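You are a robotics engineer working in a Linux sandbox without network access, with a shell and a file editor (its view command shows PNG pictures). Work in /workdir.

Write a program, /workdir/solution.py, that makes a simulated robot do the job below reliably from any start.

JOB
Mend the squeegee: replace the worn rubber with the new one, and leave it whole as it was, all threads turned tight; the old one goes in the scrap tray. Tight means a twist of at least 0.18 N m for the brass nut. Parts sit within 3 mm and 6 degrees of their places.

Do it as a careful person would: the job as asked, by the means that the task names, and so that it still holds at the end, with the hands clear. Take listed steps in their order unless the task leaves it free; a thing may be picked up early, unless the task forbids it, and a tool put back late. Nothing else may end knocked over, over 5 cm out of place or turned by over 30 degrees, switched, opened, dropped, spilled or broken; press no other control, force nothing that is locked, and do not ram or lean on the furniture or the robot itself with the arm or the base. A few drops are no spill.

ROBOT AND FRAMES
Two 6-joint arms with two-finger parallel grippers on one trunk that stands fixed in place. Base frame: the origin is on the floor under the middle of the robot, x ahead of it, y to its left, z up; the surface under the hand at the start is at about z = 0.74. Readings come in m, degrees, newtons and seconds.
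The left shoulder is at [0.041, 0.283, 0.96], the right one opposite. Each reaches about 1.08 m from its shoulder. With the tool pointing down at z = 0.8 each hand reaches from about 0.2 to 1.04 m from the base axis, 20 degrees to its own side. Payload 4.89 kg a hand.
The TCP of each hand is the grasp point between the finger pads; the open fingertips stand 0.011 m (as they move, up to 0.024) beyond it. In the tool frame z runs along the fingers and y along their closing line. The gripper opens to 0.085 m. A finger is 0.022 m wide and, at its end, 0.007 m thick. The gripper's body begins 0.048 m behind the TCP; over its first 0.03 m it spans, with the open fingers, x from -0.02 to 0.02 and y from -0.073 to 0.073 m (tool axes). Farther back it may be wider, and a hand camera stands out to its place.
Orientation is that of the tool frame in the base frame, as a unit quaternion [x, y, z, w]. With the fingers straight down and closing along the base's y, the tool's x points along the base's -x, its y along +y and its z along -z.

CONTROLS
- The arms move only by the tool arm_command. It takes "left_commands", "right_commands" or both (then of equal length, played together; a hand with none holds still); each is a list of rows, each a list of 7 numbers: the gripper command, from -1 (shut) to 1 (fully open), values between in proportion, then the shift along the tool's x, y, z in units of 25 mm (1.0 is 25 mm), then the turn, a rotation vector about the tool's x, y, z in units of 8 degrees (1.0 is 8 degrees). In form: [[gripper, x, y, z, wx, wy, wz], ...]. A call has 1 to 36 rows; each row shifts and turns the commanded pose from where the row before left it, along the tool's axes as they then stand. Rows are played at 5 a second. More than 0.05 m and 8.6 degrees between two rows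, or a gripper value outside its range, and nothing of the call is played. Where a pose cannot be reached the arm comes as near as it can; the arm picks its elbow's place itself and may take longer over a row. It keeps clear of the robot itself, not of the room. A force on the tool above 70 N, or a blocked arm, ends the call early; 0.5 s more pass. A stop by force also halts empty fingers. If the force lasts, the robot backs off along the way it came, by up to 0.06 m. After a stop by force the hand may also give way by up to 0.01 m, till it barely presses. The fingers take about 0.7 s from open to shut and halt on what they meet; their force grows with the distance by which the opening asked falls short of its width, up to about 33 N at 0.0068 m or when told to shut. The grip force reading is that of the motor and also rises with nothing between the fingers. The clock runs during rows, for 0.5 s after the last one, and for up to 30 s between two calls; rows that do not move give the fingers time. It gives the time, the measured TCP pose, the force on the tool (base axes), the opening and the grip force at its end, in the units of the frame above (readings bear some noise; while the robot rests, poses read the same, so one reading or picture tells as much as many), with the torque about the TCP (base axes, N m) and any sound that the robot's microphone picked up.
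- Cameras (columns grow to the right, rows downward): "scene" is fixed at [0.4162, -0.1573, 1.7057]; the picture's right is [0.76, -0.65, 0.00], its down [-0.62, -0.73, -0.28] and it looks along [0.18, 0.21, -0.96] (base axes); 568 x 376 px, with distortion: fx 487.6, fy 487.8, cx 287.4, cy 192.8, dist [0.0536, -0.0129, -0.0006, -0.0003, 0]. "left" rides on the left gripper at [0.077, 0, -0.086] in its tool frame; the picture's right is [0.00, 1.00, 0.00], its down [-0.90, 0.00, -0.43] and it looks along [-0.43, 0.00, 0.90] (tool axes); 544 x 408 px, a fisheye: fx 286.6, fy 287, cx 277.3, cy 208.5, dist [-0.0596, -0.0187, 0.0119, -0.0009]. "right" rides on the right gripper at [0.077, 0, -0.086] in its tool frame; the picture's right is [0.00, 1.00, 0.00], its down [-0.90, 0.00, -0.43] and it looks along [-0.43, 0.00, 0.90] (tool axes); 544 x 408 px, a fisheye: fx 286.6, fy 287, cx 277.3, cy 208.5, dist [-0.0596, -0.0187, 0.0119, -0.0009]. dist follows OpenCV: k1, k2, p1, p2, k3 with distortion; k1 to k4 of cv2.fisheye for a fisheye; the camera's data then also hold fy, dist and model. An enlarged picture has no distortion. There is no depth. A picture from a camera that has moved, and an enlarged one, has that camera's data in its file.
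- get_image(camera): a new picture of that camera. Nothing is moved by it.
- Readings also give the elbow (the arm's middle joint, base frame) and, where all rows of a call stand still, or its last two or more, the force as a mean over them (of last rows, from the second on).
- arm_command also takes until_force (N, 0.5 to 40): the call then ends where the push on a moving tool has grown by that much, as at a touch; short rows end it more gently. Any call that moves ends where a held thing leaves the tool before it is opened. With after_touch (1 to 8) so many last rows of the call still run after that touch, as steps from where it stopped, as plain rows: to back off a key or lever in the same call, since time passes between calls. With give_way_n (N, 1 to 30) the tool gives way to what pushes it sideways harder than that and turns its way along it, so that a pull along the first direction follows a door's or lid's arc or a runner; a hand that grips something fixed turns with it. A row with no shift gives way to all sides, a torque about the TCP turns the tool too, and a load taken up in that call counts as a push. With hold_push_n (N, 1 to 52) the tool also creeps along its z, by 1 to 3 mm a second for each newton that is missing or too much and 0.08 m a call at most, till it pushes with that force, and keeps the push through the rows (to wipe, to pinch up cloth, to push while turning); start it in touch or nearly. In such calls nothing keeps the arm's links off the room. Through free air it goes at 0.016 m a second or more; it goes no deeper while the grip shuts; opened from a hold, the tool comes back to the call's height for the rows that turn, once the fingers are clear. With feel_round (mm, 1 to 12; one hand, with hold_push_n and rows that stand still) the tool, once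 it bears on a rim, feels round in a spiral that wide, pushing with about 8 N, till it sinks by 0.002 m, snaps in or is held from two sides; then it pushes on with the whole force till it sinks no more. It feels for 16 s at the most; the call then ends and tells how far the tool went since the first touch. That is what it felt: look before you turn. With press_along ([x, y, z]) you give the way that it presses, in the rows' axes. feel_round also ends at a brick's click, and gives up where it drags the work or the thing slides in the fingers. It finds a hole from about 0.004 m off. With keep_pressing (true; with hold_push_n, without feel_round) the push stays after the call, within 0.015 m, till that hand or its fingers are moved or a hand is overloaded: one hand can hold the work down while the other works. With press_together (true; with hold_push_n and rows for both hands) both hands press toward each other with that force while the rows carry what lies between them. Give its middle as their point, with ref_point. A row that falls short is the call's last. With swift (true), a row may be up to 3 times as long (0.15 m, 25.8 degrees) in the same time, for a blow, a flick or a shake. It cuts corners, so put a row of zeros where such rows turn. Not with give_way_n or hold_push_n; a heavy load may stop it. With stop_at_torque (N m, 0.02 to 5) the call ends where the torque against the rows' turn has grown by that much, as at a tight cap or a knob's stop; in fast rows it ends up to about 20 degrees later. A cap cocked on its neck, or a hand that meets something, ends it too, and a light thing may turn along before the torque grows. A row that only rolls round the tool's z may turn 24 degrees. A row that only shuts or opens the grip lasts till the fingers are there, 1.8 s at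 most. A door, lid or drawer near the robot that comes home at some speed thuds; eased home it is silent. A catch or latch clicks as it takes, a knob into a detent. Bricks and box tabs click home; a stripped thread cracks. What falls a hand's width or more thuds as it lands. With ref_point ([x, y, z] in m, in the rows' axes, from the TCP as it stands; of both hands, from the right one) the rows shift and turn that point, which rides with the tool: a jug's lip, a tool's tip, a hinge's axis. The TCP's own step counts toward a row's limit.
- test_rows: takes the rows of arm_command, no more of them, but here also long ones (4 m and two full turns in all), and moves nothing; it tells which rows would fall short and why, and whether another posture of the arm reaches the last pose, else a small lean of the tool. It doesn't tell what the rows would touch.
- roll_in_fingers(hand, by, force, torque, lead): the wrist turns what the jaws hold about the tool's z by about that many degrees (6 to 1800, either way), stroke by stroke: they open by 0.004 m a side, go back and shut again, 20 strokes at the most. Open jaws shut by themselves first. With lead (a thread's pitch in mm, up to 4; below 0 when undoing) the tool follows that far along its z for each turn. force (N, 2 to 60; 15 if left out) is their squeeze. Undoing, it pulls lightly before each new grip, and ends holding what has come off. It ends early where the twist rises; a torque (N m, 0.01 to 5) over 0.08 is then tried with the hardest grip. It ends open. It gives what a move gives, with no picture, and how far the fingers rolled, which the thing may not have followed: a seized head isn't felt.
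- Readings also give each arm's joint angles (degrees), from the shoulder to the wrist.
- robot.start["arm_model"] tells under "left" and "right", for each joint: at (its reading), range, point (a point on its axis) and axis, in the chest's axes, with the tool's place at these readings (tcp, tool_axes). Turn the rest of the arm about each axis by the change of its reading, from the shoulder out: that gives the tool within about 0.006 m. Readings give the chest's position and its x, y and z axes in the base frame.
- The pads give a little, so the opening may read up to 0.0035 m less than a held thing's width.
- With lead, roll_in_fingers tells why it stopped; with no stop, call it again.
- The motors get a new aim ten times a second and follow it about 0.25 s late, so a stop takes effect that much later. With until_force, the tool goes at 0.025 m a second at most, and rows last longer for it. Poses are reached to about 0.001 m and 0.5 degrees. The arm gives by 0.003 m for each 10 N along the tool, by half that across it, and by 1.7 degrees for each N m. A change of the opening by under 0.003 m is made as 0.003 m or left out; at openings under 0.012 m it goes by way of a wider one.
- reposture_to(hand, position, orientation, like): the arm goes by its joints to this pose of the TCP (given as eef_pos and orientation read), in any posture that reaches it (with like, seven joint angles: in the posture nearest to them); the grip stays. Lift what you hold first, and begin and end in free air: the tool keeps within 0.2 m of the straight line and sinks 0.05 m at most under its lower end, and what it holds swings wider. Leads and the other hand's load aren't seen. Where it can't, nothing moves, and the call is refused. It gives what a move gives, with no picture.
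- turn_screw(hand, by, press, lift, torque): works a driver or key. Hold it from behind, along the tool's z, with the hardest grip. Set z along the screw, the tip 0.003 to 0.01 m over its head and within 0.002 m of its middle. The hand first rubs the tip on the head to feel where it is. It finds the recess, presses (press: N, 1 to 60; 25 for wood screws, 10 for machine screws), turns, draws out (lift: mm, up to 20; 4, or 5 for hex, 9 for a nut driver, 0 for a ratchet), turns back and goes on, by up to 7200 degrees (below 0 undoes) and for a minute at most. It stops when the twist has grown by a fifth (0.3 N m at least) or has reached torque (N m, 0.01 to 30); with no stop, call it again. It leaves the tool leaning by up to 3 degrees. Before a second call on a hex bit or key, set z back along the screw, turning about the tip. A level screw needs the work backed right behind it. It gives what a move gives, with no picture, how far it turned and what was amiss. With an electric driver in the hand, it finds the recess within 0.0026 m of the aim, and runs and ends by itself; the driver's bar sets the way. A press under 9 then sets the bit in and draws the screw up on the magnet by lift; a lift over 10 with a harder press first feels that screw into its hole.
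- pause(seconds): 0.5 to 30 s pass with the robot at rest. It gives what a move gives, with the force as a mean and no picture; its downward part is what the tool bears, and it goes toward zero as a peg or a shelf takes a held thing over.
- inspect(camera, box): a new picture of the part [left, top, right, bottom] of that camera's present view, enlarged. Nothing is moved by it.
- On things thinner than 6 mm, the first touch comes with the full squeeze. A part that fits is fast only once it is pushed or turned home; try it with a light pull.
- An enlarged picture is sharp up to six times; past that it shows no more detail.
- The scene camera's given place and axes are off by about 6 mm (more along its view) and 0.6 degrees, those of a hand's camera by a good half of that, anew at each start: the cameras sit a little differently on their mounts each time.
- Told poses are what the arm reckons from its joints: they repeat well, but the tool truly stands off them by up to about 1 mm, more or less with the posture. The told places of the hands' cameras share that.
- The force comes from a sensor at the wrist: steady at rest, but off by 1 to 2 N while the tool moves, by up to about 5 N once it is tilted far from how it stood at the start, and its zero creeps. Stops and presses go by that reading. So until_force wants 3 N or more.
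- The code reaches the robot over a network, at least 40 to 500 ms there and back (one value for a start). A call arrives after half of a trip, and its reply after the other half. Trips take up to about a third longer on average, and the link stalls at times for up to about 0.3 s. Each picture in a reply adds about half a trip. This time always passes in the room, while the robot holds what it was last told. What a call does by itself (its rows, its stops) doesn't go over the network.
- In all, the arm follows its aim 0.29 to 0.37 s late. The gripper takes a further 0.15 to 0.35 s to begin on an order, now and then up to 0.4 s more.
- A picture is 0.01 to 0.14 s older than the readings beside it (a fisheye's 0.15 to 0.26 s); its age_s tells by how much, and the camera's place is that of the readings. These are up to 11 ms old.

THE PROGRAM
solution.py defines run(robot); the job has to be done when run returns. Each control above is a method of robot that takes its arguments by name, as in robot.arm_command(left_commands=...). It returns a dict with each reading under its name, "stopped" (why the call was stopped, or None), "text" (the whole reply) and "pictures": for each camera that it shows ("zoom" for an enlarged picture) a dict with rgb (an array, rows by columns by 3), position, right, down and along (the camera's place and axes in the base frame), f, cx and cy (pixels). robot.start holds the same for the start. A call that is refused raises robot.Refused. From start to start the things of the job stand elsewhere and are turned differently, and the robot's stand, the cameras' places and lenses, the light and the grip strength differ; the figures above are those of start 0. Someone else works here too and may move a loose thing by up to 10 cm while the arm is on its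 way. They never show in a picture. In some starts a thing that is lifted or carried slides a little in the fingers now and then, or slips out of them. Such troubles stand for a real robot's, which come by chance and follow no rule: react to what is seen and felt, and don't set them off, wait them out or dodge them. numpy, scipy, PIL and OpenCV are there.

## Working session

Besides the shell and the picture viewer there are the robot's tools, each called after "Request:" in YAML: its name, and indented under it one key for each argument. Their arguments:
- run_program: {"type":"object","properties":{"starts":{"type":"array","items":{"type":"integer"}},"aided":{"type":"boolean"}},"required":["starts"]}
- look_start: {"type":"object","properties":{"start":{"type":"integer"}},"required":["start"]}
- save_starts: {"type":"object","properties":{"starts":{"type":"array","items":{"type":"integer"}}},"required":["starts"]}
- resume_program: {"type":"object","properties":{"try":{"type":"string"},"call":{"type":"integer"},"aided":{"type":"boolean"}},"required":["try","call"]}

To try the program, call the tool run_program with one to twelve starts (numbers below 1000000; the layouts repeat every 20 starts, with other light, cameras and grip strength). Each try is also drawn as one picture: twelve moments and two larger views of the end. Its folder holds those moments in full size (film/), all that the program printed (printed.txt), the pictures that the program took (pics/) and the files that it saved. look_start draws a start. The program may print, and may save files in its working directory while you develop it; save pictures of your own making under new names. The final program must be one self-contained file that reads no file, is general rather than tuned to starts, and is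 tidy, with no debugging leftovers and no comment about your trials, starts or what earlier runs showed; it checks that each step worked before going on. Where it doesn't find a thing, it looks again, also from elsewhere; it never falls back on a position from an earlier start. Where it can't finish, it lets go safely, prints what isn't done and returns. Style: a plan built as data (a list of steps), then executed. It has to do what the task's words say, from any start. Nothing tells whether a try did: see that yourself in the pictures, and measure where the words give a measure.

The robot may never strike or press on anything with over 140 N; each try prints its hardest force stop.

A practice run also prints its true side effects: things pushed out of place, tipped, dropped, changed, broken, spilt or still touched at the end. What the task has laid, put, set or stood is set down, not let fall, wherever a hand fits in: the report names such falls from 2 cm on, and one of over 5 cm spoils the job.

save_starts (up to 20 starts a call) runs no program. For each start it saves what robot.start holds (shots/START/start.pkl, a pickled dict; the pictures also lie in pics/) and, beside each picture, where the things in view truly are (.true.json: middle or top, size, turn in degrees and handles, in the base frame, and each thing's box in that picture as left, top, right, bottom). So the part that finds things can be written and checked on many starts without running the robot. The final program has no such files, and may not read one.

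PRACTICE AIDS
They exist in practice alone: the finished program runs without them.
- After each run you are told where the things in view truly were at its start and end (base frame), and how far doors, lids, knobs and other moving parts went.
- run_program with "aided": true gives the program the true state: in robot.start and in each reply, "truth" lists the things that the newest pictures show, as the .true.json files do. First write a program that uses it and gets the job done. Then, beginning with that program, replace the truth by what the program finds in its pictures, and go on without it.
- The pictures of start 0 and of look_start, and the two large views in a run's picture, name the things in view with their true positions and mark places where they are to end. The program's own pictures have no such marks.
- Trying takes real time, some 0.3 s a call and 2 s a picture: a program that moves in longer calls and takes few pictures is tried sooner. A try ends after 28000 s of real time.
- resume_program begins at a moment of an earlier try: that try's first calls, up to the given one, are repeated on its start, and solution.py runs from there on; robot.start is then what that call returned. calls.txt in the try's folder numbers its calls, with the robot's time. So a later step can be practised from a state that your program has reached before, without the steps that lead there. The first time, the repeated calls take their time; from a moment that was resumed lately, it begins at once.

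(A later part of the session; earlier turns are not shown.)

View /workdir/v/scene_0.png

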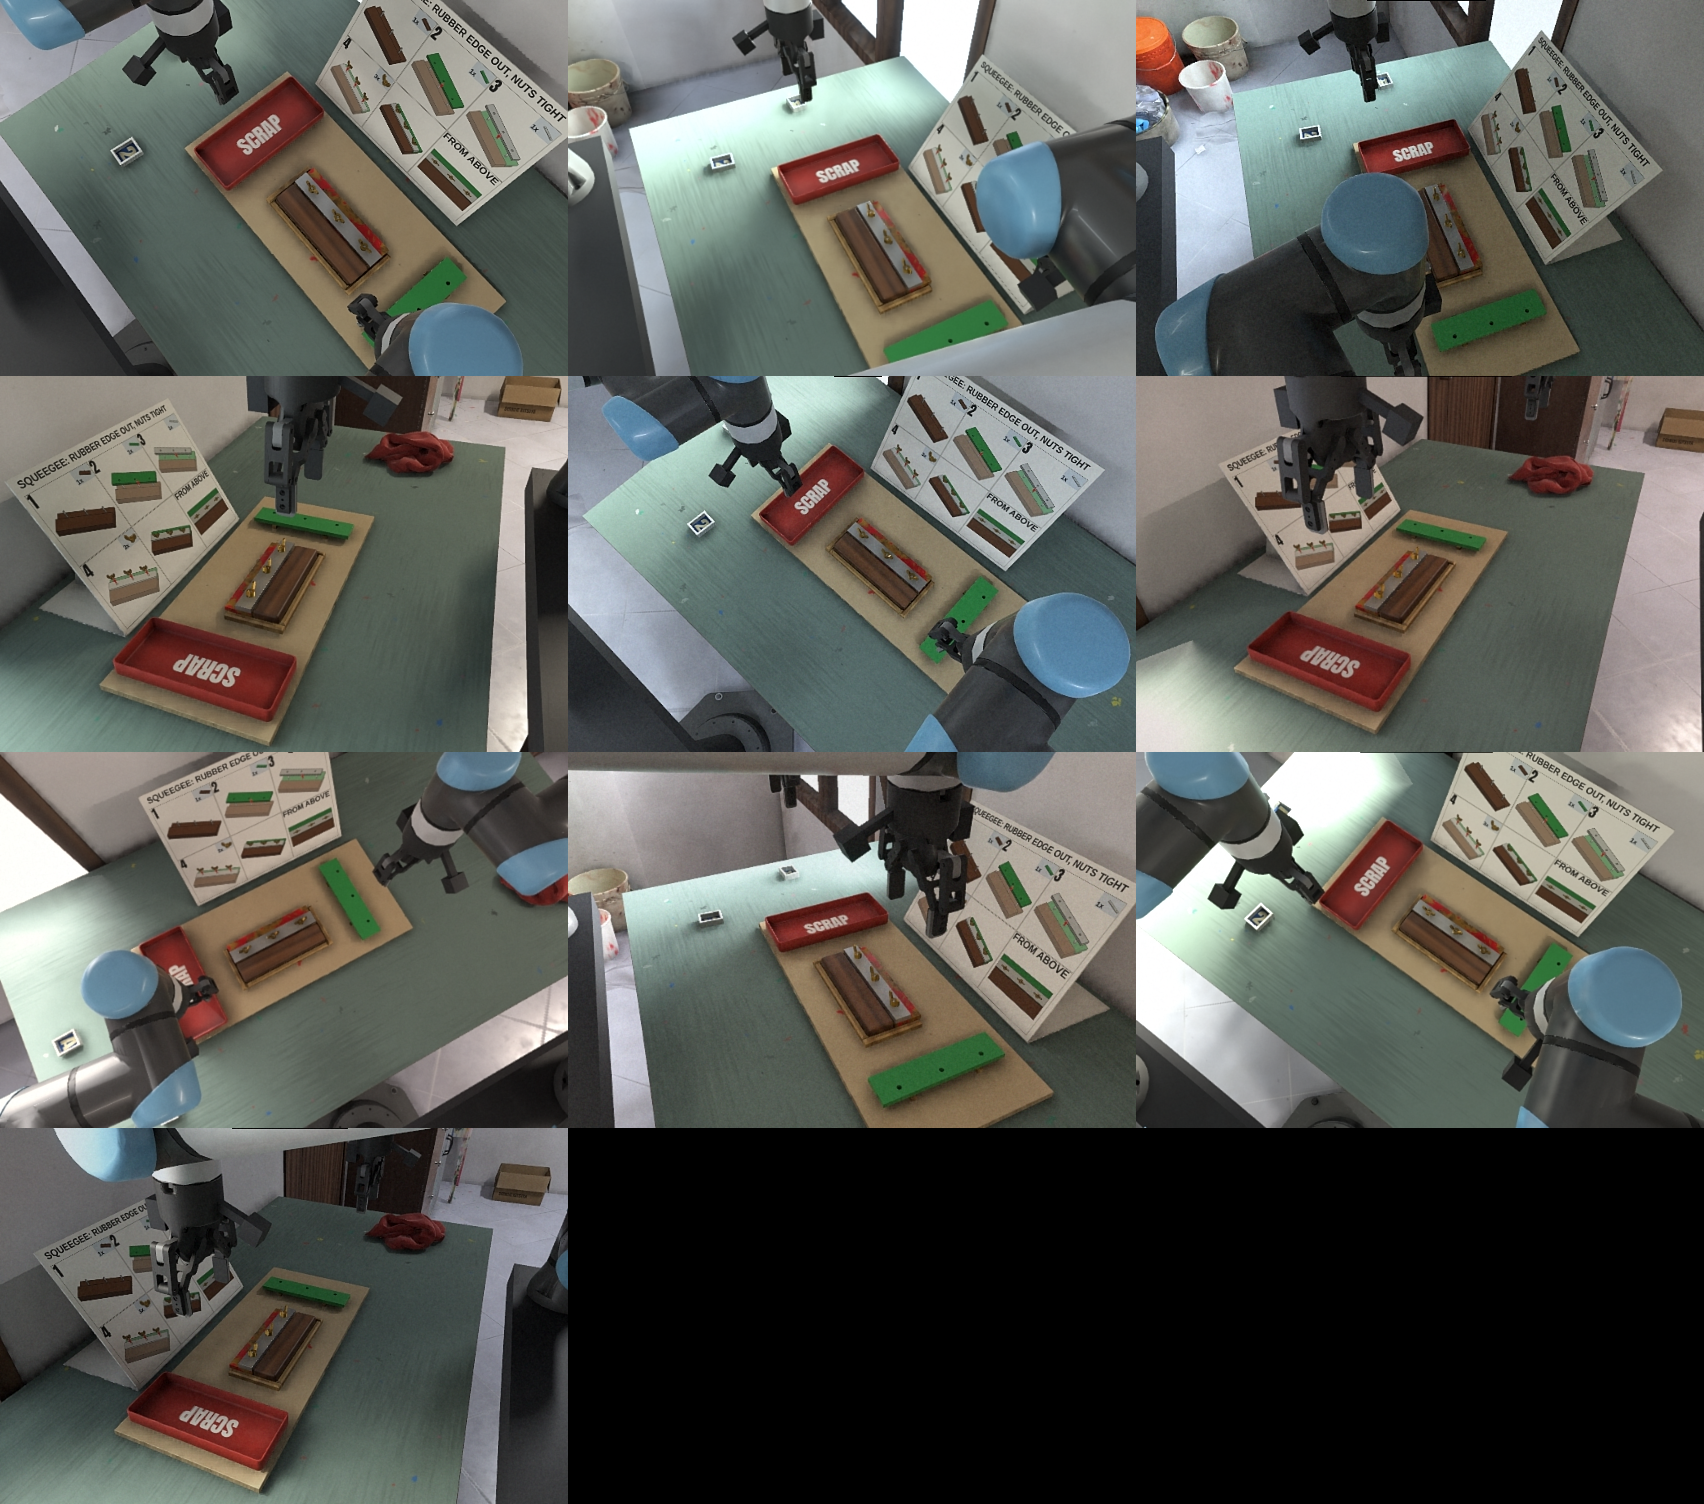

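```bash
cd /workdir; mkdir -p dev; cat > dev/lib.py <<'EOF'
import numpy as np, cv2
from scipy.spatial.transform import Rotation as Rot

def down(yaw_deg=0.0, lean=0.0):
    return (Rot.from_euler('z', yaw_deg, degrees=True) * Rot.from_quat([0,1,0,0]) * Rot.from_euler('y', lean, degrees=True))

class Arm:
    def __init__(s, robot, side):
        s.robot=robot; s.side=side; s.grip=1.0; s.take(robot.start)
        s.grip=float(np.clip(s.width/0.085*2-1,-1,1))
    def take(s, r):
        s.r=r
        s.p=np.array(r[s.side+'_eef_pos']); s.R=Rot.from_quat(r[s.side+'_orientation'])
        s.width=r[s.side+'_width']; s.f=np.array(r[s.side+'_ft_force']); s.t=np.array(r[s.side+'_ft_torque'])
        return r
    def rows(s,p,R,step=0.03,turn=8,p0=None,R0=None):
        p0=s.p if p0 is None else p0; R0=s.R if R0 is None else R0
        rv=(R0.inv()*R).as_rotvec()
        n=int(max(1,np.ceil(np.linalg.norm(p-p0)/step),np.ceil(np.degrees(np.linalg.norm(rv))/turn)))
        out=[]
        for i in range(n):
            Ri=R0*Rot.from_rotvec(rv*i/n)
            out.append([s.grip,*(Ri.inv().apply((p-p0)/n)/0.025),*(np.degrees(rv)/n/8)])
        return [[float(x) for x in r] for r in out]
    def cmd(s,rows,**k):
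        return s.take(s.robot.arm_command(**{s.side+'_commands':rows},**k))
    def move(s,p,R=None,step=0.03,**k):
        R=s.R if R is None else R
        rows=s.rows(np.array(p,float),R,step)
        for i in range(0,len(rows),36): r=s.cmd(rows[i:i+36],**k)
        return r
    def jaws(s,w,n=1):
        s.grip=float(np.clip(w/0.085*2-1,-1,1))
        return s.cmd([[s.grip,0,0,0,0,0,0]]*n)
EOF
cat > dev/e1.py <<'EOF'
def run(robot):
    R=Arm(robot,'right'); L=Arm(robot,'left')
    L.move([0.5,0.4,1.05],down(0))
    r=R.move([0.66,-0.04,1.02],down(0,-35)); print(r['text'], r.keys(), r['pictures'].keys())
    robot.get_image(camera='right')
    robot.inspect(camera='right',box=[120,60,420,300])
    r=R.move([0.63,-0.04,0.90],down(0)); print(r['text'])
    r=robot.get_image(camera='right'); print(r['text'], r.keys())
    r=robot.inspect(camera='right',box=[200,170,360,290]); print(r['text'], {k:v for k,v in r['pictures']['zoom'].items() if k!='rgb'}, r['pictures']['zoom']['rgb'].shape)
    r=R.move([0.63,-0.04,0.84],down(0)); print(r['text'])
    robot.get_image(camera='right')
    robot.inspect(camera='right',box=[217,170,337,290])
    r=R.move([0.63,-0.1,0.88],down(90)); print(r['text'])
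    robot.get_image(camera='right')
    robot.inspect(camera='right',box=[197,140,357,300])
    r=R.move([0.63,-0.255,0.88],down(90)); print(r['text'])
    robot.get_image(camera='right')
    r=R.move([0.63,-0.255,0.88],down(0)); print(r['text'])
    robot.get_image(camera='right')
    r=R.move([0.63,-0.255,0.95],down(-90)); print(r['text'])
    robot.get_image(camera='right')
EOF
cat dev/lib.py dev/e1.py > solution.py
```

```text
(no output)
```

Request:
run_program:
  starts: [0]
  aided: true

```text
start 0: the program ran to its end; ended at 24 s after 19 calls; force stops 0; side effects: none; picture: runs/002_start0/film.png
truly, at the start (base frame, m): new rubber middle [0.631, -0.255, 0.764], turned 0.0 degrees; clamp bar middle [0.629, -0.04, 0.774], turned -90.0 degrees; brass nut middle [0.629, 0.035, 0.789], turned -90.0 degrees; brass nut middle [0.629, -0.04, 0.789], turned -90.0 degrees; brass nut middle [0.629, -0.115, 0.789], turned -90.0 degrees; worn rubber middle [0.639, -0.04, 0.764], turned -90.0 degrees; scrap top [0.631, 0.2, 0.756], turned -90.0 degrees; scrap tray middle [0.631, 0.2, 0.766], turned -90.0 degrees; squeegee handle middle [0.605, -0.04, 0.77], turned -90.0 degrees; number two stencil middle [0.396, 0.35, 0.748], turned -94.0 degrees; mending board middle [0.631, -0.04, 0.752], turned -90.0 degrees; letter a stencil middle [0.636, 0.49, 0.748], turned -178.0 degrees
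truly, at the end (base frame, m): new rubber middle [0.631, -0.255, 0.764], turned 0.0 degrees; clamp bar middle [0.629, -0.04, 0.774], turned -90.0 degrees; brass nut middle [0.629, 0.035, 0.789], turned -90.0 degrees; brass nut middle [0.629, -0.04, 0.789], turned -90.0 degrees; brass nut middle [0.629, -0.115, 0.789], turned -90.0 degrees; worn rubber middle [0.639, -0.04, 0.764], turned -90.0 degrees; scrap top [0.631, 0.2, 0.756], turned -90.0 degrees; squeegee handle middle [0.605, -0.04, 0.77], turned -90.0 degrees; mending board middle [0.631, -0.04, 0.752], turned -90.0 degrees; number two stencil middle [0.396, 0.35, 0.748], turned -94.0 degrees; letter a stencil middle [0.636, 0.49, 0.748], turned -178.0 degrees; scrap tray middle [0.631, 0.2, 0.766], turned -90.0 degrees; squeegee leaflet middle [0.899, 0.012, 0.873], turned -89.0 degrees
51, -0.3509, 1.3311]
right joints allow a turn about the tool's z of: [240.0, -100.0]
chest position: [0.0, 0.0, 0.9601]
chest axes: [[1.0, 0.0, 0.0], [0.0, 1.0, 0.0], [0.0, 0.0, 1.0]]
time_s: 16.2
left_eef_pos: [0.4997, 0.4, 1.05]
left_orientation: [0.0, 1.0, 0.0, 0.0]
left_ft_force: [-0.5, -0.6, 0.1]
left_ft_torque: [0.09, -0.07, 0.01]
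left_width: 0.0853
left_finger_force: 0.0
left_joint angles: [-15.1, -8.4, 0.0, 111.5, 103.0, 90.0, -15.1]
left_elbow: [0.0021, 0.3972, 1.3801]
right_eef_pos: [0.63, -0.2554, 0.8803]
right_orientation: [-0.707, 0.707, 0.0, 0.0]
right_ft_force: [0.3, 0.2, -0.1]
right_ft_torque: [-0.03, 0.05, -0.01]
right_width: 0.0853
right_finger_force: 0.1
right_joint angles: [3.1, 22.3, 0.0, 103.7, 126.0, 90.0, -86.9]
right_elbow: [0.2211, -0.4041, 1.353]
right joints allow a turn about the tool's z of: [260.0, -80.0]
chest position: [0.0, -0.0001, 0.9601]
chest axes: [[1.0, -0.0001, 0.0], [0.0001, 1.0, 0.0001], [0.0, -0.0001, 1.0]]
time_s: 19.9
left_eef_pos: [0.4997, 0.4001, 1.05]
left_orientation: [0.0, 1.0, 0.0, 0.0]
left_ft_force: [-0.3, -0.8, -0.1]
left_ft_torque: [0.12, -0.04, 0.01]
left_width: 0.0853
left_finger_force: 0.1
left_joint angles: [-15.1, -8.4, 0.0, 111.5, 103.0, 90.0, -15.1]
left_elbow: [0.0021, 0.3972, 1.3801]
right_eef_pos: [0.6303, -0.255, 0.8809]
right_orientation: [0.0, 1.0, -0.002, -0.003]
right_ft_force: [0.2, -0.2, 0.1]
right_ft_torque: [0.05, 0.02, -0.01]
right_width: 0.0853
right_finger_force: 0.1
right_joint angles: [3.2, 22.4, 0.0, 103.4, 125.5, 90.2, 3.2]
right_elbow: [0.222, -0.4039, 1.353]
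right joints allow a turn about the tool's z of: [170.0, -170.0]
chest position: [0.0, 0.0, 0.9601]
chest axes: [[1.0, 0.0, 0.0], [0.0, 1.0, 0.0], [0.0, 0.0, 1.0]]
time_s: 23.5
left_eef_pos: [0.4997, 0.4001, 1.05]
left_orientation: [0.0, 1.0, 0.0, 0.0]
left_ft_force: [-0.5, -0.5, 0.0]
left_ft_torque: [0.08, -0.08, 0.01]
left_width: 0.0853
left_finger_force: 0.1
left_joint angles: [-15.1, -8.4, 0.0, 111.5, 103.0, 90.0, -15.1]
left_elbow: [0.0021, 0.3972, 1.3801]
right_eef_pos: [0.6299, -0.2549, 0.9505]
right_orientation: [0.708, 0.707, 0.001, -0.001]
right_ft_force: [0.1, -0.5, -0.5]
right_ft_torque: [0.09, 0.0, -0.02]
right_width: 0.0853
right_finger_force: 0.1
right_joint angles: [3.0, 17.2, 0.0, 99.0, 116.3, 89.8, 93.1]
right_elbow: [0.185, -0.406, 1.3661]
right joints allow a turn about the tool's z of: [80.0, -260.0]
chest position: [0.0, 0.0, 0.9601]
chest axes: [[1.0, 0.0, 0.0], [0.0, 1.0, 0.0], [0.0, 0.0, 1.0]]
```

```bash
cd /workdir; ls -R runs/002_start0; cat runs/002_start0/calls.txt; head -c 3500 runs/002_start0/printed.txt; grep -n "zoom\|dict_keys" runs/002_start0/printed.txt | cut -c1-700
```

```text
runs/002_start0:
calls.txt
film
film.png
pics
printed.txt
solution.py

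runs/002_start0/film:
00_0s.png
01_0s.png
02_5s.png
03_5s.png
04_10s.png
05_10s.png
06_16s.png
07_16s.png
08_23s.png
09_23s.png
10_24s.png
11_24s.png

runs/002_start0/pics:
000_left.json
000_left.png
000_right.json
000_right.png
000_scene.json
000_scene.png
003_right.json
003_right.png
005_zoom.json
005_zoom.png
007_right.json
007_right.png
008_zoom.json
008_zoom.png
010_right.json
010_right.png
011_zoom.json
011_zoom.png
014_right.json
014_right.png
015_zoom.json
015_zoom.png
018_right.json
018_right.png
020_right.json
020_right.png
023_right.json
023_right.png
1 2.2 s arm_command
2 4.9 s arm_command
3 5.1 s get_image
4 5.4 s inspect
5 7.4 s arm_command
6 7.7 s get_image
7 8.0 s inspect
8 9.6 s arm_command
9 9.8 s get_image
10 10.1 s inspect
11 13.5 s arm_command
12 13.7 s get_image
13 14.1 s inspect
14 16.2 s arm_command
15 16.5 s get_image
16 19.9 s arm_command
17 20.1 s get_image
18 23.5 s arm_command
19 23.7 s get_image
time_s: 4.9
left_eef_pos: [0.4996, 0.4001, 1.05]
left_orientation: [0.0, 1.0, 0.0, 0.0]
left_ft_force: [-0.5, -0.4, 0.4]
left_ft_torque: [0.07, -0.09, 0.01]
left_width: 0.0853
left_finger_force: 0.1
left_joint angles: [-15.1, -8.4, 0.0, 111.5, 103.0, 90.0, -15.1]
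left_elbow: [0.0021, 0.3972, 1.3801]
right_eef_pos: [0.6604, -0.041, 1.0205]
right_orientation: [-0.001, 0.954, 0.0, 0.298]
right_ft_force: [-0.4, 3.2, -0.4]
right_ft_torque: [-0.34, -0.14, -0.23]
right_width: 0.0853
right_finger_force: 0.1
right_joint angles: [26.4, 21.3, 0.0, 97.5, 150.7, 104.6, 22.0]
right_elbow: [0.195, -0.3451, 1.3562]
right joints allow a turn about the tool's z of: [150.0, -190.0]
chest position: [0.0, 0.0, 0.9601]
chest axes: [[1.0, 0.0001, 0.0], [-0.0001, 1.0, 0.0], [0.0, 0.0, 1.0]] dict_keys(['stopped', 'text', 'time_s', 'left_eef_pos', 'left_orientation', 'left_ft_force', 'left_ft_torque', 'left_width', 'left_finger_force', 'left_joint angles', 'left_elbow', 'right_eef_pos', 'right_orientation', 'right_ft_force', 'right_ft_torque', 'right_width', 'right_finger_force', 'right_joint angles', 'right_elbow', "right joints allow a turn about the tool's z of", 'chest position', 'chest axes', 'truth', 'pictures']) dict_keys([])
time_s: 7.4
left_eef_pos: [0.4997, 0.4001, 1.05]
left_orientation: [0.0, 1.0, 0.0, 0.0]
left_ft_force: [-0.3, -0.8, 0.1]
left_ft_torque: [0.12, -0.05, 0.01]
left_width: 0.0853
left_finger_force: 0.1
left_joint angles: [-15.1, -8.4, 0.0, 111.5, 103.0, 90.0, -15.1]
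left_elbow: [0.0021, 0.3972, 1.3801]
right_eef_pos: [0.6296, -0.0392, 0.9004]
right_orientation: [0.0, 1.0, -0.002, 0.003]
right_ft_force: [0.2, -0.3, 0.1]
right_ft_torque: [0.06, 0.01, 0.0]
right_width: 0.0853
right_finger_force: 0.0
right_joint angles: [22.6, 31.7, 0.0, 85.6, 117.6, 90.3, 22.6]
right_elbow: [0.2631, -0.328, 1.3219]
right joints allow a turn about the tool's z of: [150.0, -190.0]
chest position: [0.0001, 0.0, 0.9601]
chest axes: [[1.0, 0.0, -0.0001], [0.0, 1.0, 0.0], [0.0001, 0.0, 1.0]]
taken dict_keys(['stopped', 'text', 'taken', 'truth', 'pictures'])
3.18 times; it has an f, cx and cy of its own {'position': array([ 0.5532, -0.0386,  0.986 ]), 'right': array([-8.0e-04,  1.0e+00, -1.9e-03]), 'down': array([0.9002, 0.0017, 0.4354]), 'along': array([ 0.4354, -0.0014, -0.9002]), 'f': 911.9, 'cx': 262.0, 'cy': 196.9, 'age_s': 0.179} (544, 544, 3)
time_s: 9.6
left_eef_pos: [0.4996, 0.4001, 1.05]
left_orientation: [0.0, 1.0, 0.0, 0.0]
left_ft_force: [-0.8, -0.7, 0.3]
left_ft_torque: [0.12, -0.11, 0.01]
left_width: 0.0853
left_finger_force: 0.1
left_joint angles: [-15.1, -8.4, 0.0, 111.5, 103.0, 90.0, -15.1]
left_elbow: [0.0021, 0.3972, 1.3801]
right_eef_pos: [0.6308, -0.0396, 0.8396]
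right_orientation: [0.0, 1.0, 0.002, 0.0]
right_ft_force: [0.4, -0.9, 0.3]
right_ft_torque: [0.12, 0.05, -0.01]
right_width: 0.0853
right_finger_force: 0.0
right_joint angles: [22.3, 35.9, 0.0, 88.7, 124.7, 89.8, 22.3]
right_elbow: [0.2879, -0.319, 1.3039]
right joints allow a turn about the tool's z of: [150.0, -190.0]
chest position: [0.0, 0.0, 0.9601]
chest axes: [[1.0, 0.0, 0.0], [0.0, 1.0, 0.0], [0.0, 0.0, 1.0]]
time_s: 13.5
left_eef_pos: [0.4997, 0.4001, 1.05]
left_orientation: [0.0, 1.0, 0.0, 0.0]
left_ft_force: [-0.6, -0.5, 0.2]
left_ft_torque: [0.08, -0.1, 0.0]
left_width: 0.0853
left_finger_force: 0.2
left_joint angles: [-15.1, -8.4, 0.0, 111.5, 103.0, 90.0, -15.1]
left_elbow: [0.0021, 0.3972, 1.3801]
right_eef_pos: [0.6297, -0.1004, 0.8797]
right_orientation: [-0.707, 0.720:chest axes: [[1.0, 0.0001, 0.0], [-0.0001, 1.0, 0.0], [0.0, 0.0, 1.0]] dict_keys(['stopped', 'text', 'time_s', 'left_eef_pos', 'left_orientation', 'left_ft_force', 'left_ft_torque', 'left_width', 'left_finger_force', 'left_joint angles', 'left_elbow', 'right_eef_pos', 'right_orientation', 'right_ft_force', 'right_ft_torque', 'right_width', 'right_finger_force', 'right_joint angles', 'right_elbow', "right joints allow a turn about the tool's z of", 'chest position', 'chest axes', 'truth', 'pictures']) dict_keys([])
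41:taken dict_keys(['stopped', 'text', 'taken', 'truth', 'pictures'])
```

```bash
cd /workdir; cat > dev/mont.py <<'EOF'
import sys
from PIL import Image, ImageDraw
out,cols=sys.argv[1],int(sys.argv[2]); fs=sys.argv[3:]
sc=1.0
if fs[0].startswith('x'): sc=float(fs[0][1:]); fs=fs[1:]
ims=[Image.open(f).convert('RGB') for f in fs]
ims=[i.resize((int(i.width*sc),int(i.height*sc)),Image.LANCZOS) for i in ims]
w=max(i.width for i in ims);h=max(i.height for i in ims)
M=Image.new('RGB',(w*cols,h*((len(ims)+cols-1)//cols)))
for k,i in enumerate(ims):
    ImageDraw.Draw(i).text((3,3),fs[k].split('/')[-1],fill=(255,255,0))
    M.paste(i,(k%cols*w,k//cols*h))
M.save(out)
EOF
cd runs/002_start0/pics; python3 ../../../dev/mont.py /workdir/v/a.png 2 005_zoom.png 008_zoom.png 011_zoom.png 015_zoom.png;  python3 ../../../dev/mont.py /workdir/v/b.png 3 007_right.png 010_right.png 014_right.png 018_right.png 020_right.png 023_right.png
```

```text
(no output)
```

View /workdir/v/a.png

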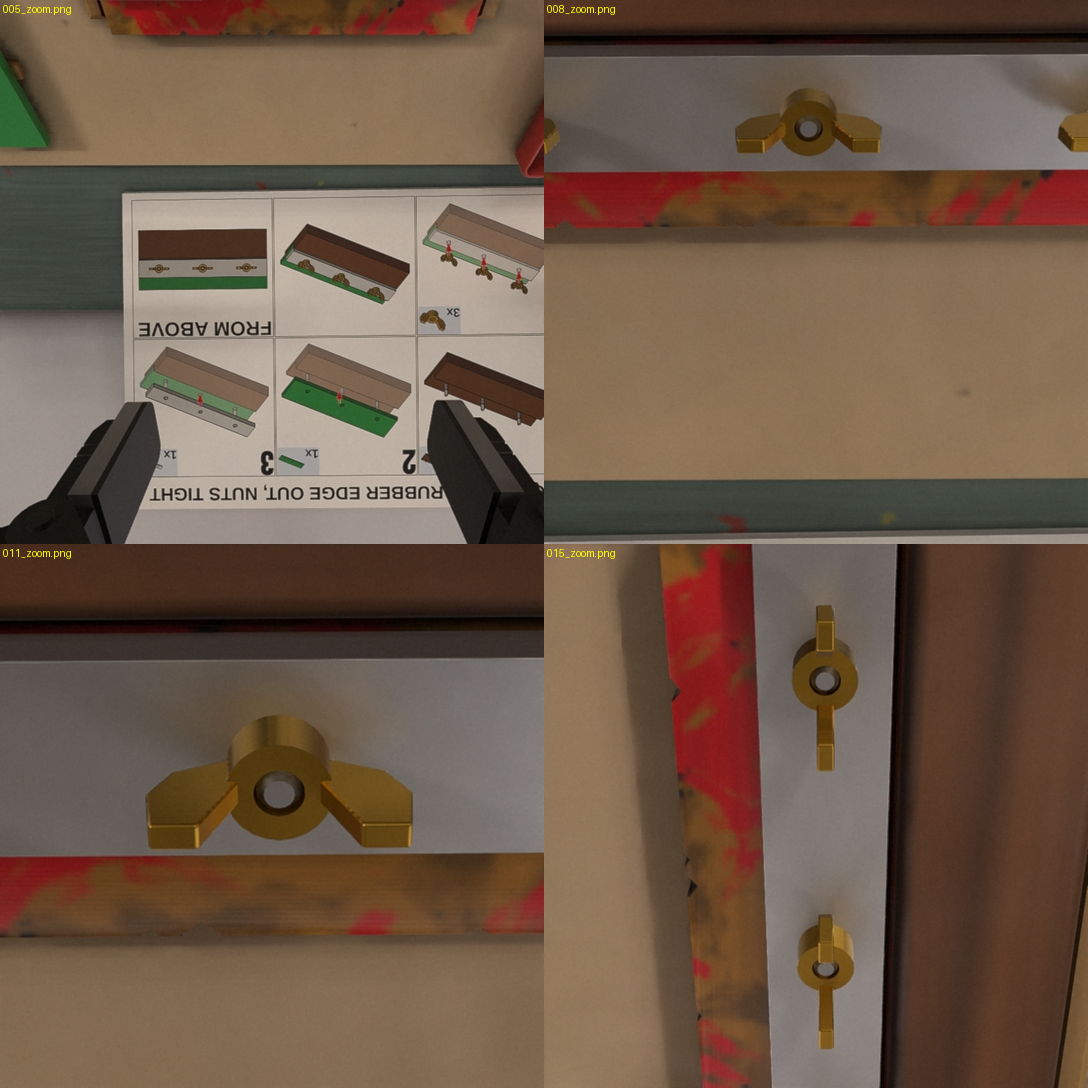

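View /workdir/v/b.png

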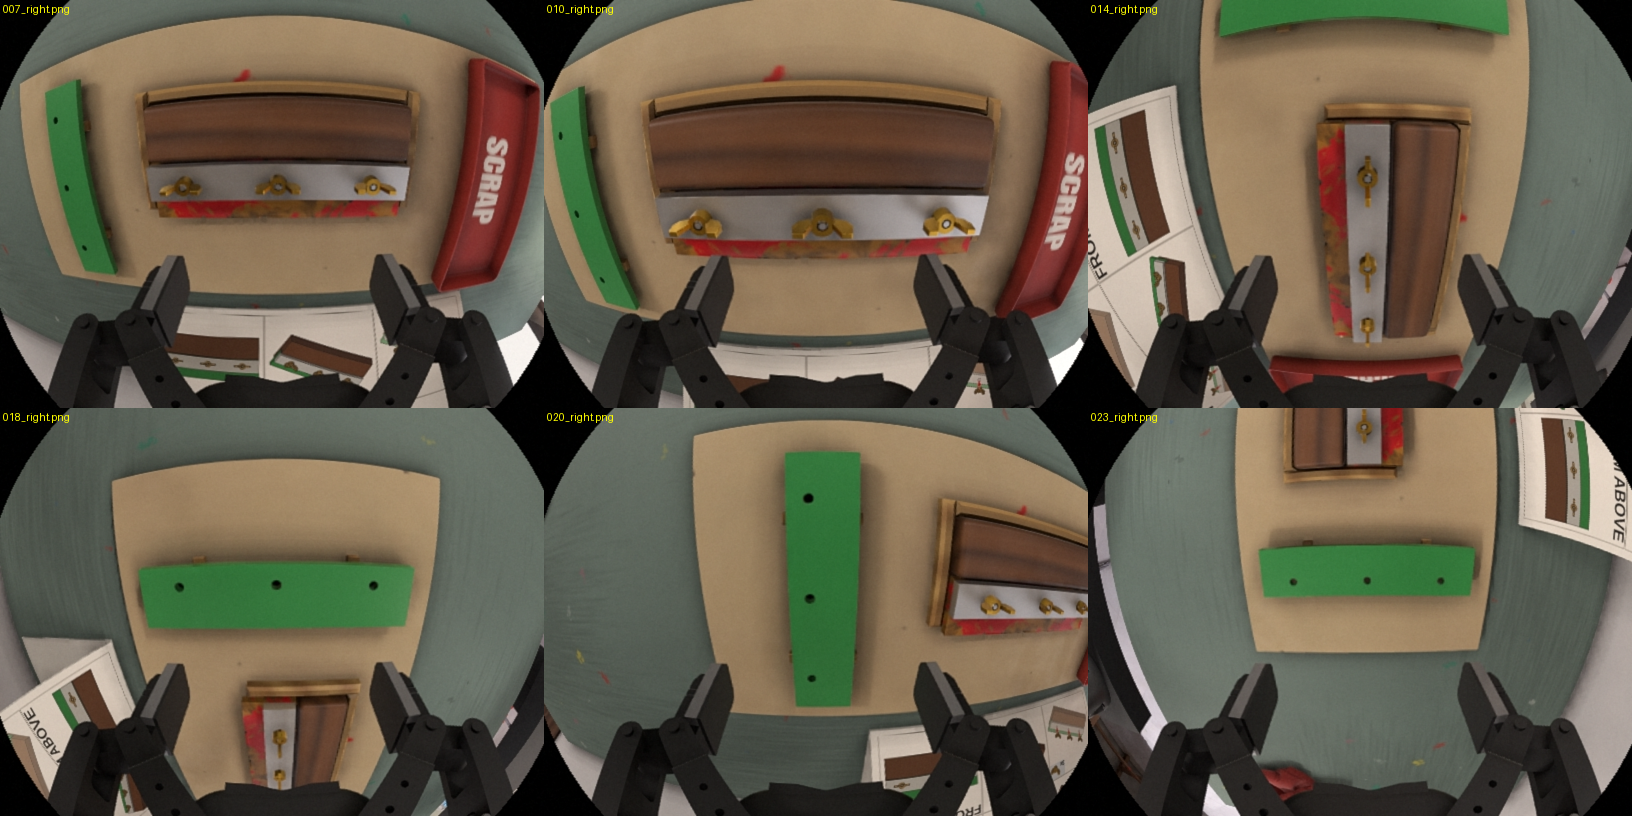

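```bash
cd /workdir; cat > dev/e1.py <<'EOF'
def run(robot):
    R=Arm(robot,'right'); L=Arm(robot,'left')
    L.move([0.5,0.4,1.05],down(0))
    R.move([0.63,-0.2,0.9],down(90,-40))
    r=R.move([0.63,-0.19,0.83],down(90,-40)); print(r['right_eef_pos'], r['right_orientation'])
    robot.get_image(camera='right')
    robot.inspect(camera='right',box=[197,140,357,300])
    robot.inspect(camera='right',box=[197,60,357,220])
    R.move([0.63,-0.25,0.9],down(90,-40))
    r=R.move([0.63,-0.30,0.82],down(90,-45)); print(r['right_eef_pos'], r['right_orientation'])
    robot.get_image(camera='right')
    robot.inspect(camera='right',box=[137,20,417,300])
    R.move([0.55,-0.25,0.92],down(0,-40))
    r=R.move([0.52,-0.255,0.81],down(0,-45)); print(r['right_eef_pos'], r['right_orientation'])
    robot.get_image(camera='right')
    robot.inspect(camera='right',box=[197,60,357,220])
    r=R.move([0.52,-0.13,0.81],down(0,-45)); print(r['right_eef_pos'], r['right_orientation'])
    robot.get_image(camera='right')
    robot.inspect(camera='right',box=[197,60,357,220])
    R.move([0.6,-0.13,0.93],down(0,0))
    R.move([0.6,-0.13,0.93],down(140,0))
    r=R.move([0.64,-0.14,0.84],down(140,-15)); print(r['right_eef_pos'], r['right_orientation'])
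    robot.get_image(camera='right')
    robot.inspect(camera='right',box=[197,120,357,280])
EOF
cat dev/lib.py dev/e1.py > solution.py
```

```text
(no output)
```

Request:
run_program:
  starts: [0]
  aided: true

```text
start 0: the program ran to its end; ended at 30 s after 22 calls; force stops 0; side effects: none; picture: runs/003_start0/film.png
truly, at the start (base frame, m): new rubber middle [0.631, -0.255, 0.764], turned 0.0 degrees; clamp bar middle [0.629, -0.04, 0.774], turned -90.0 degrees; brass nut middle [0.629, 0.035, 0.789], turned -90.0 degrees; brass nut middle [0.629, -0.04, 0.789], turned -90.0 degrees; brass nut middle [0.629, -0.115, 0.789], turned -90.0 degrees; worn rubber middle [0.639, -0.04, 0.764], turned -90.0 degrees; scrap top [0.631, 0.2, 0.756], turned -90.0 degrees; scrap tray middle [0.631, 0.2, 0.766], turned -90.0 degrees; squeegee handle middle [0.605, -0.04, 0.77], turned -90.0 degrees; number two stencil middle [0.396, 0.35, 0.748], turned -94.0 degrees; mending board middle [0.631, -0.04, 0.752], turned -90.0 degrees; letter a stencil middle [0.636, 0.49, 0.748], turned -178.0 degrees
truly, at the end (base frame, m): new rubber middle [0.631, -0.255, 0.764], turned 0.0 degrees; clamp bar middle [0.629, -0.04, 0.774], turned -90.0 degrees; brass nut middle [0.629, 0.035, 0.789], turned -90.0 degrees; brass nut middle [0.629, -0.04, 0.789], turned -90.0 degrees; brass nut middle [0.629, -0.115, 0.789], turned -90.0 degrees; worn rubber middle [0.639, -0.04, 0.764], turned -90.0 degrees; scrap top [0.631, 0.2, 0.756], turned -90.0 degrees; squeegee handle middle [0.605, -0.04, 0.77], turned -90.0 degrees; mending board middle [0.631, -0.04, 0.752], turned -90.0 degrees; squeegee leaflet middle [0.899, 0.012, 0.873], turned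 -89.0 degrees; number two stencil middle [0.396, 0.35, 0.748], turned -94.0 degrees; letter a stencil middle [0.636, 0.49, 0.748], turned -178.0 degrees; scrap tray middle [0.631, 0.2, 0.766], turned -90.0 degrees
[0.6292, -0.1905, 0.8293] [0.665, -0.664, -0.242, -0.241]
[0.6301, -0.2997, 0.8199] [-0.653, 0.654, 0.27, 0.269]
[0.52, -0.2551, 0.8103] [0.0, 0.925, 0.002, 0.381]
[0.5202, -0.1295, 0.8089] [0.0, 0.923, -0.001, 0.384]
[0.6401, -0.14, 0.839] [0.932, -0.338, -0.124, -0.046]
```

```bash
cd /workdir; d=$(ls -d runs/* | tail -1); cd $d/pics; python3 ../../../dev/mont.py /workdir/v/a.png 3 *_zoom.png
```

```text
(no output)
```

View /workdir/v/a.png

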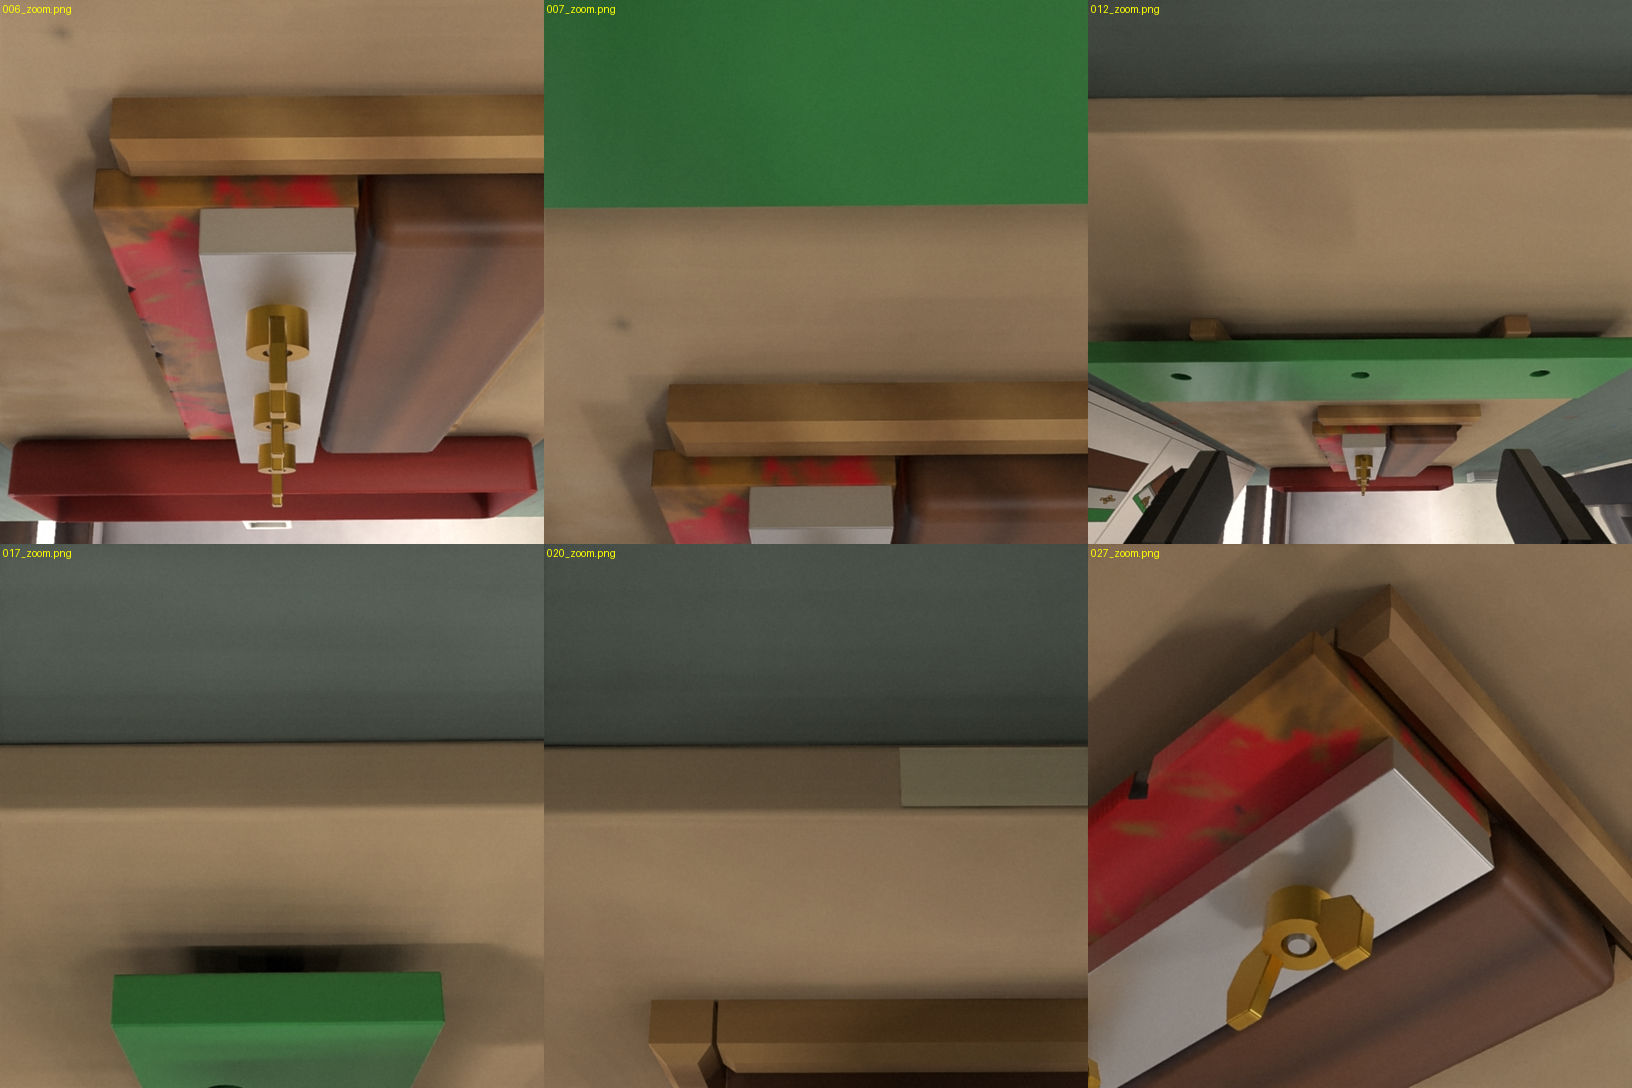

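```bash
cd /workdir; cat >> dev/lib.py <<'EOF'
    def show(s,tag=''):
        e=(s.R*down(0).inv()).as_euler('ZYX',degrees=True)
        print(tag,'t',s.r['time_s'],'p',s.p,'e',e.round(1),'w',s.width,'gf',s.r[s.side+'_finger_force'],'f',s.f,'tq',s.t,'j7',s.r[s.side+'_joint angles'][6],s.r['stopped'], [l for l in s.r['text'].split('\n') if not l.startswith(('left','right','chest','time'))])
def truth(robot,cam='right',names=('nut',)):
    r=robot.get_image(camera=cam)
    t=r['truth']
    t=t['things'] if isinstance(t,dict) else t
    print('   ',[(x['name'],x.get('centre'),x['yaw'],x.get('tilt')) for x in t if any(n in x['name'] for n in names)])
EOF
cat > dev/e1.py <<'EOF'
def run(robot):
    R=Arm(robot,'right'); L=Arm(robot,'left')
    L.move([0.5,0.4,1.05],down(0))
    R.move([0.72,-0.04,0.82],down(0))
    for w in [0.085,0.065,0.052,0.04,0.03,0.014,0.0]:
        R.jaws(w); R.move([0.72,-0.04,0.782],down(0))
        R.move([0.72,-0.04,0.755],down(0),step=0.001,until_force=3); R.show('board')
    R.move([0.72,-0.04,0.85],down(0))
    for x in [0.59,0.606,0.629,0.657]:
        R.move([x,-0.0775,0.83],down(90)); R.move([x,-0.0775,0.81],down(90))
        R.move([x,-0.0775,0.78],down(90),step=0.001,until_force=3); R.show('top')
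        R.move([x,-0.0775,0.83],down(90))
    R.move([0.629,-0.04,0.85],down(-90)); R.jaws(0.04)
    R.move([0.629,-0.04,0.806],down(-90)); R.show('at nut')
    R.jaws(0,2); R.show('grip')
    truth(robot)
    robot.inspect(camera='right',box=[217,190,337,310])
    for k in range(4):
        R.cmd([[-1,0,0,0,0,0,-45/8/6]]*6); R.show('turn')
        truth(robot)
    R.jaws(0.05); R.show('open'); truth(robot)
EOF
cat dev/lib.py dev/e1.py > solution.py
```

```text
(no output)
```

Request:
run_program:
  starts: [0]
  aided: true

```text
start 0: the program ran to its end; ended at 98 s after 56 calls; force stops 0; side effects: none; picture: runs/004_start0/film.png
truly, at the start (base frame, m): new rubber middle [0.631, -0.255, 0.764], turned 0.0 degrees; clamp bar middle [0.629, -0.04, 0.774], turned -90.0 degrees; brass nut middle [0.629, 0.035, 0.789], turned -90.0 degrees; brass nut middle [0.629, -0.04, 0.789], turned -90.0 degrees; brass nut middle [0.629, -0.115, 0.789], turned -90.0 degrees; worn rubber middle [0.639, -0.04, 0.764], turned -90.0 degrees; scrap top [0.631, 0.2, 0.756], turned -90.0 degrees; scrap tray middle [0.631, 0.2, 0.766], turned -90.0 degrees; squeegee handle middle [0.605, -0.04, 0.77], turned -90.0 degrees; number two stencil middle [0.396, 0.35, 0.748], turned -94.0 degrees; mending board middle [0.631, -0.04, 0.752], turned -90.0 degrees; letter a stencil middle [0.636, 0.49, 0.748], turned -178.0 degrees
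truly, at the end (base frame, m): new rubber middle [0.631, -0.255, 0.764], turned 0.0 degrees; clamp bar middle [0.629, -0.04, 0.774], turned -90.0 degrees; brass nut middle [0.629, 0.035, 0.789], turned -90.0 degrees; brass nut middle [0.629, -0.04, 0.789], turned 68.0 degrees; brass nut middle [0.629, -0.115, 0.789], turned -90.0 degrees; worn rubber middle [0.639, -0.04, 0.764], turned -90.0 degrees; scrap top [0.631, 0.2, 0.756], turned -90.0 degrees; squeegee handle middle [0.605, -0.04, 0.77], turned -90.0 degrees; mending board middle [0.631, -0.04, 0.752], turned -90.0 degrees; scrap tray middle [0.631, 0.2, 0.766], turned -90.0 degrees; squeegee leaflet middle [0.899, 0.012, 0.873], turned -89.0 degrees; number two stencil middle [0.396, 0.35, 0.748], turned -94.0 degrees; letter a stencil middle [0.636, 0.49, 0.748], turned -178.0 degrees
n the row's line, as far along as the tool got ["stopped in row 9 (right hand): the force on the tool changed by as much as was asked; the commanded pose now lies on the row's line, as far along as the tool got"]
top t 73.5 p [ 0.6569 -0.078   0.7933] e [90.  0.  0.] w 0.0 gf 25.0 f [ 0.3 -0.4  0.6] tq [ 0.07  0.03 -0.01] j7 -71.3 stopped in row 20 (right hand): the force on the tool changed by as much as was asked; the commanded pose now lies on the row's line, as far along as the tool got ["stopped in row 20 (right hand): the force on the tool changed by as much as was asked; the commanded pose now lies on the row's line, as far along as the tool got"]
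at nut t 83.3 p [ 0.6293 -0.04    0.8057] e [-89.8   0.2  -0.3] w 0.04 gf 0.1 f [-0.3  0.  -0.3] tq [ 0.02 -0.06 -0.01] j7 112.2 None []
grip t 85.1 p [ 0.6293 -0.0401  0.8056] e [-89.8   0.2  -0.2] w 0.014 gf 32.5 f [-0.1  0.   0. ] tq [ 0.02 -0.08 -0.01] j7 112.2 None []
    [('brass nut', [0.629, 0.035, 0.789], -90.0, 0), ('brass nut', [0.629, -0.04, 0.789], -90.0, 0), ('brass nut', [0.629, -0.115, 0.789], -90.0, 0)]
turn t 87.9 p [ 0.6294 -0.0401  0.8056] e [-45.1   0.2  -0.2] w 0.013 gf 32.3 f [0.  0.1 0.3] tq [ 0.02 -0.03 -0.05] j7 67.5 None []
    [('brass nut', [0.629, 0.035, 0.789], -90.0, 0), ('brass nut', [0.629, -0.04, 0.789], -67.0, 0), ('brass nut', [0.629, -0.115, 0.789], -90.0, 0)]
turn t 90.3 p [ 0.6294 -0.04    0.8058] e [-0.2  0.1 -0. ] w 0.013 gf 32.7 f [-0.5  0.8 -0.2] tq [-0.09 -0.09 -0.02] j7 22.7 None []
    [('brass nut', [0.629, 0.035, 0.789], -90.0, 0), ('brass nut', [0.629, -0.04, 0.789], -22.0, 0), ('brass nut', [0.629, -0.115, 0.789], -90.0, 0)]
turn t 92.7 p [ 0.6292 -0.04    0.8059] e [45.   0.1  0. ] w 0.013 gf 32.8 f [ 0.2  0.3 -0.1] tq [-0.02  0.02 -0.04] j7 -22.5 None []
    [('brass nut', [0.629, 0.035, 0.789], -90.0, 0), ('brass nut', [0.629, -0.04, 0.789], 23.0, 0), ('brass nut', [0.629, -0.115, 0.789], -90.0, 0)]
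turn t 95.2 p [ 0.6291 -0.04    0.806 ] e [90.  -0.1  0.1] w 0.013 gf 32.6 f [-0.4 -0.4  0. ] tq [ 0.05 -0.05 -0.04] j7 -67.6 None []
    [('brass nut', [0.629, 0.035, 0.789], -90.0, 0), ('brass nut', [0.629, -0.04, 0.789], 68.0, 0), ('brass nut', [0.629, -0.115, 0.789], -90.0, 0)]
open t 97.3 p [ 0.6291 -0.04    0.8061] e [90.  -0.1  0.1] w 0.05 gf 0.1 f [ 0.1 -0.3 -0.1] tq [ 0.05  0.   -0.01] j7 -67.6 None []
    [('brass nut', [0.629, 0.035, 0.789], -90.0, 0), ('brass nut', [0.629, -0.04, 0.789], 68.0, 0), ('brass nut', [0.629, -0.115, 0.789], -90.0, 0)]
```

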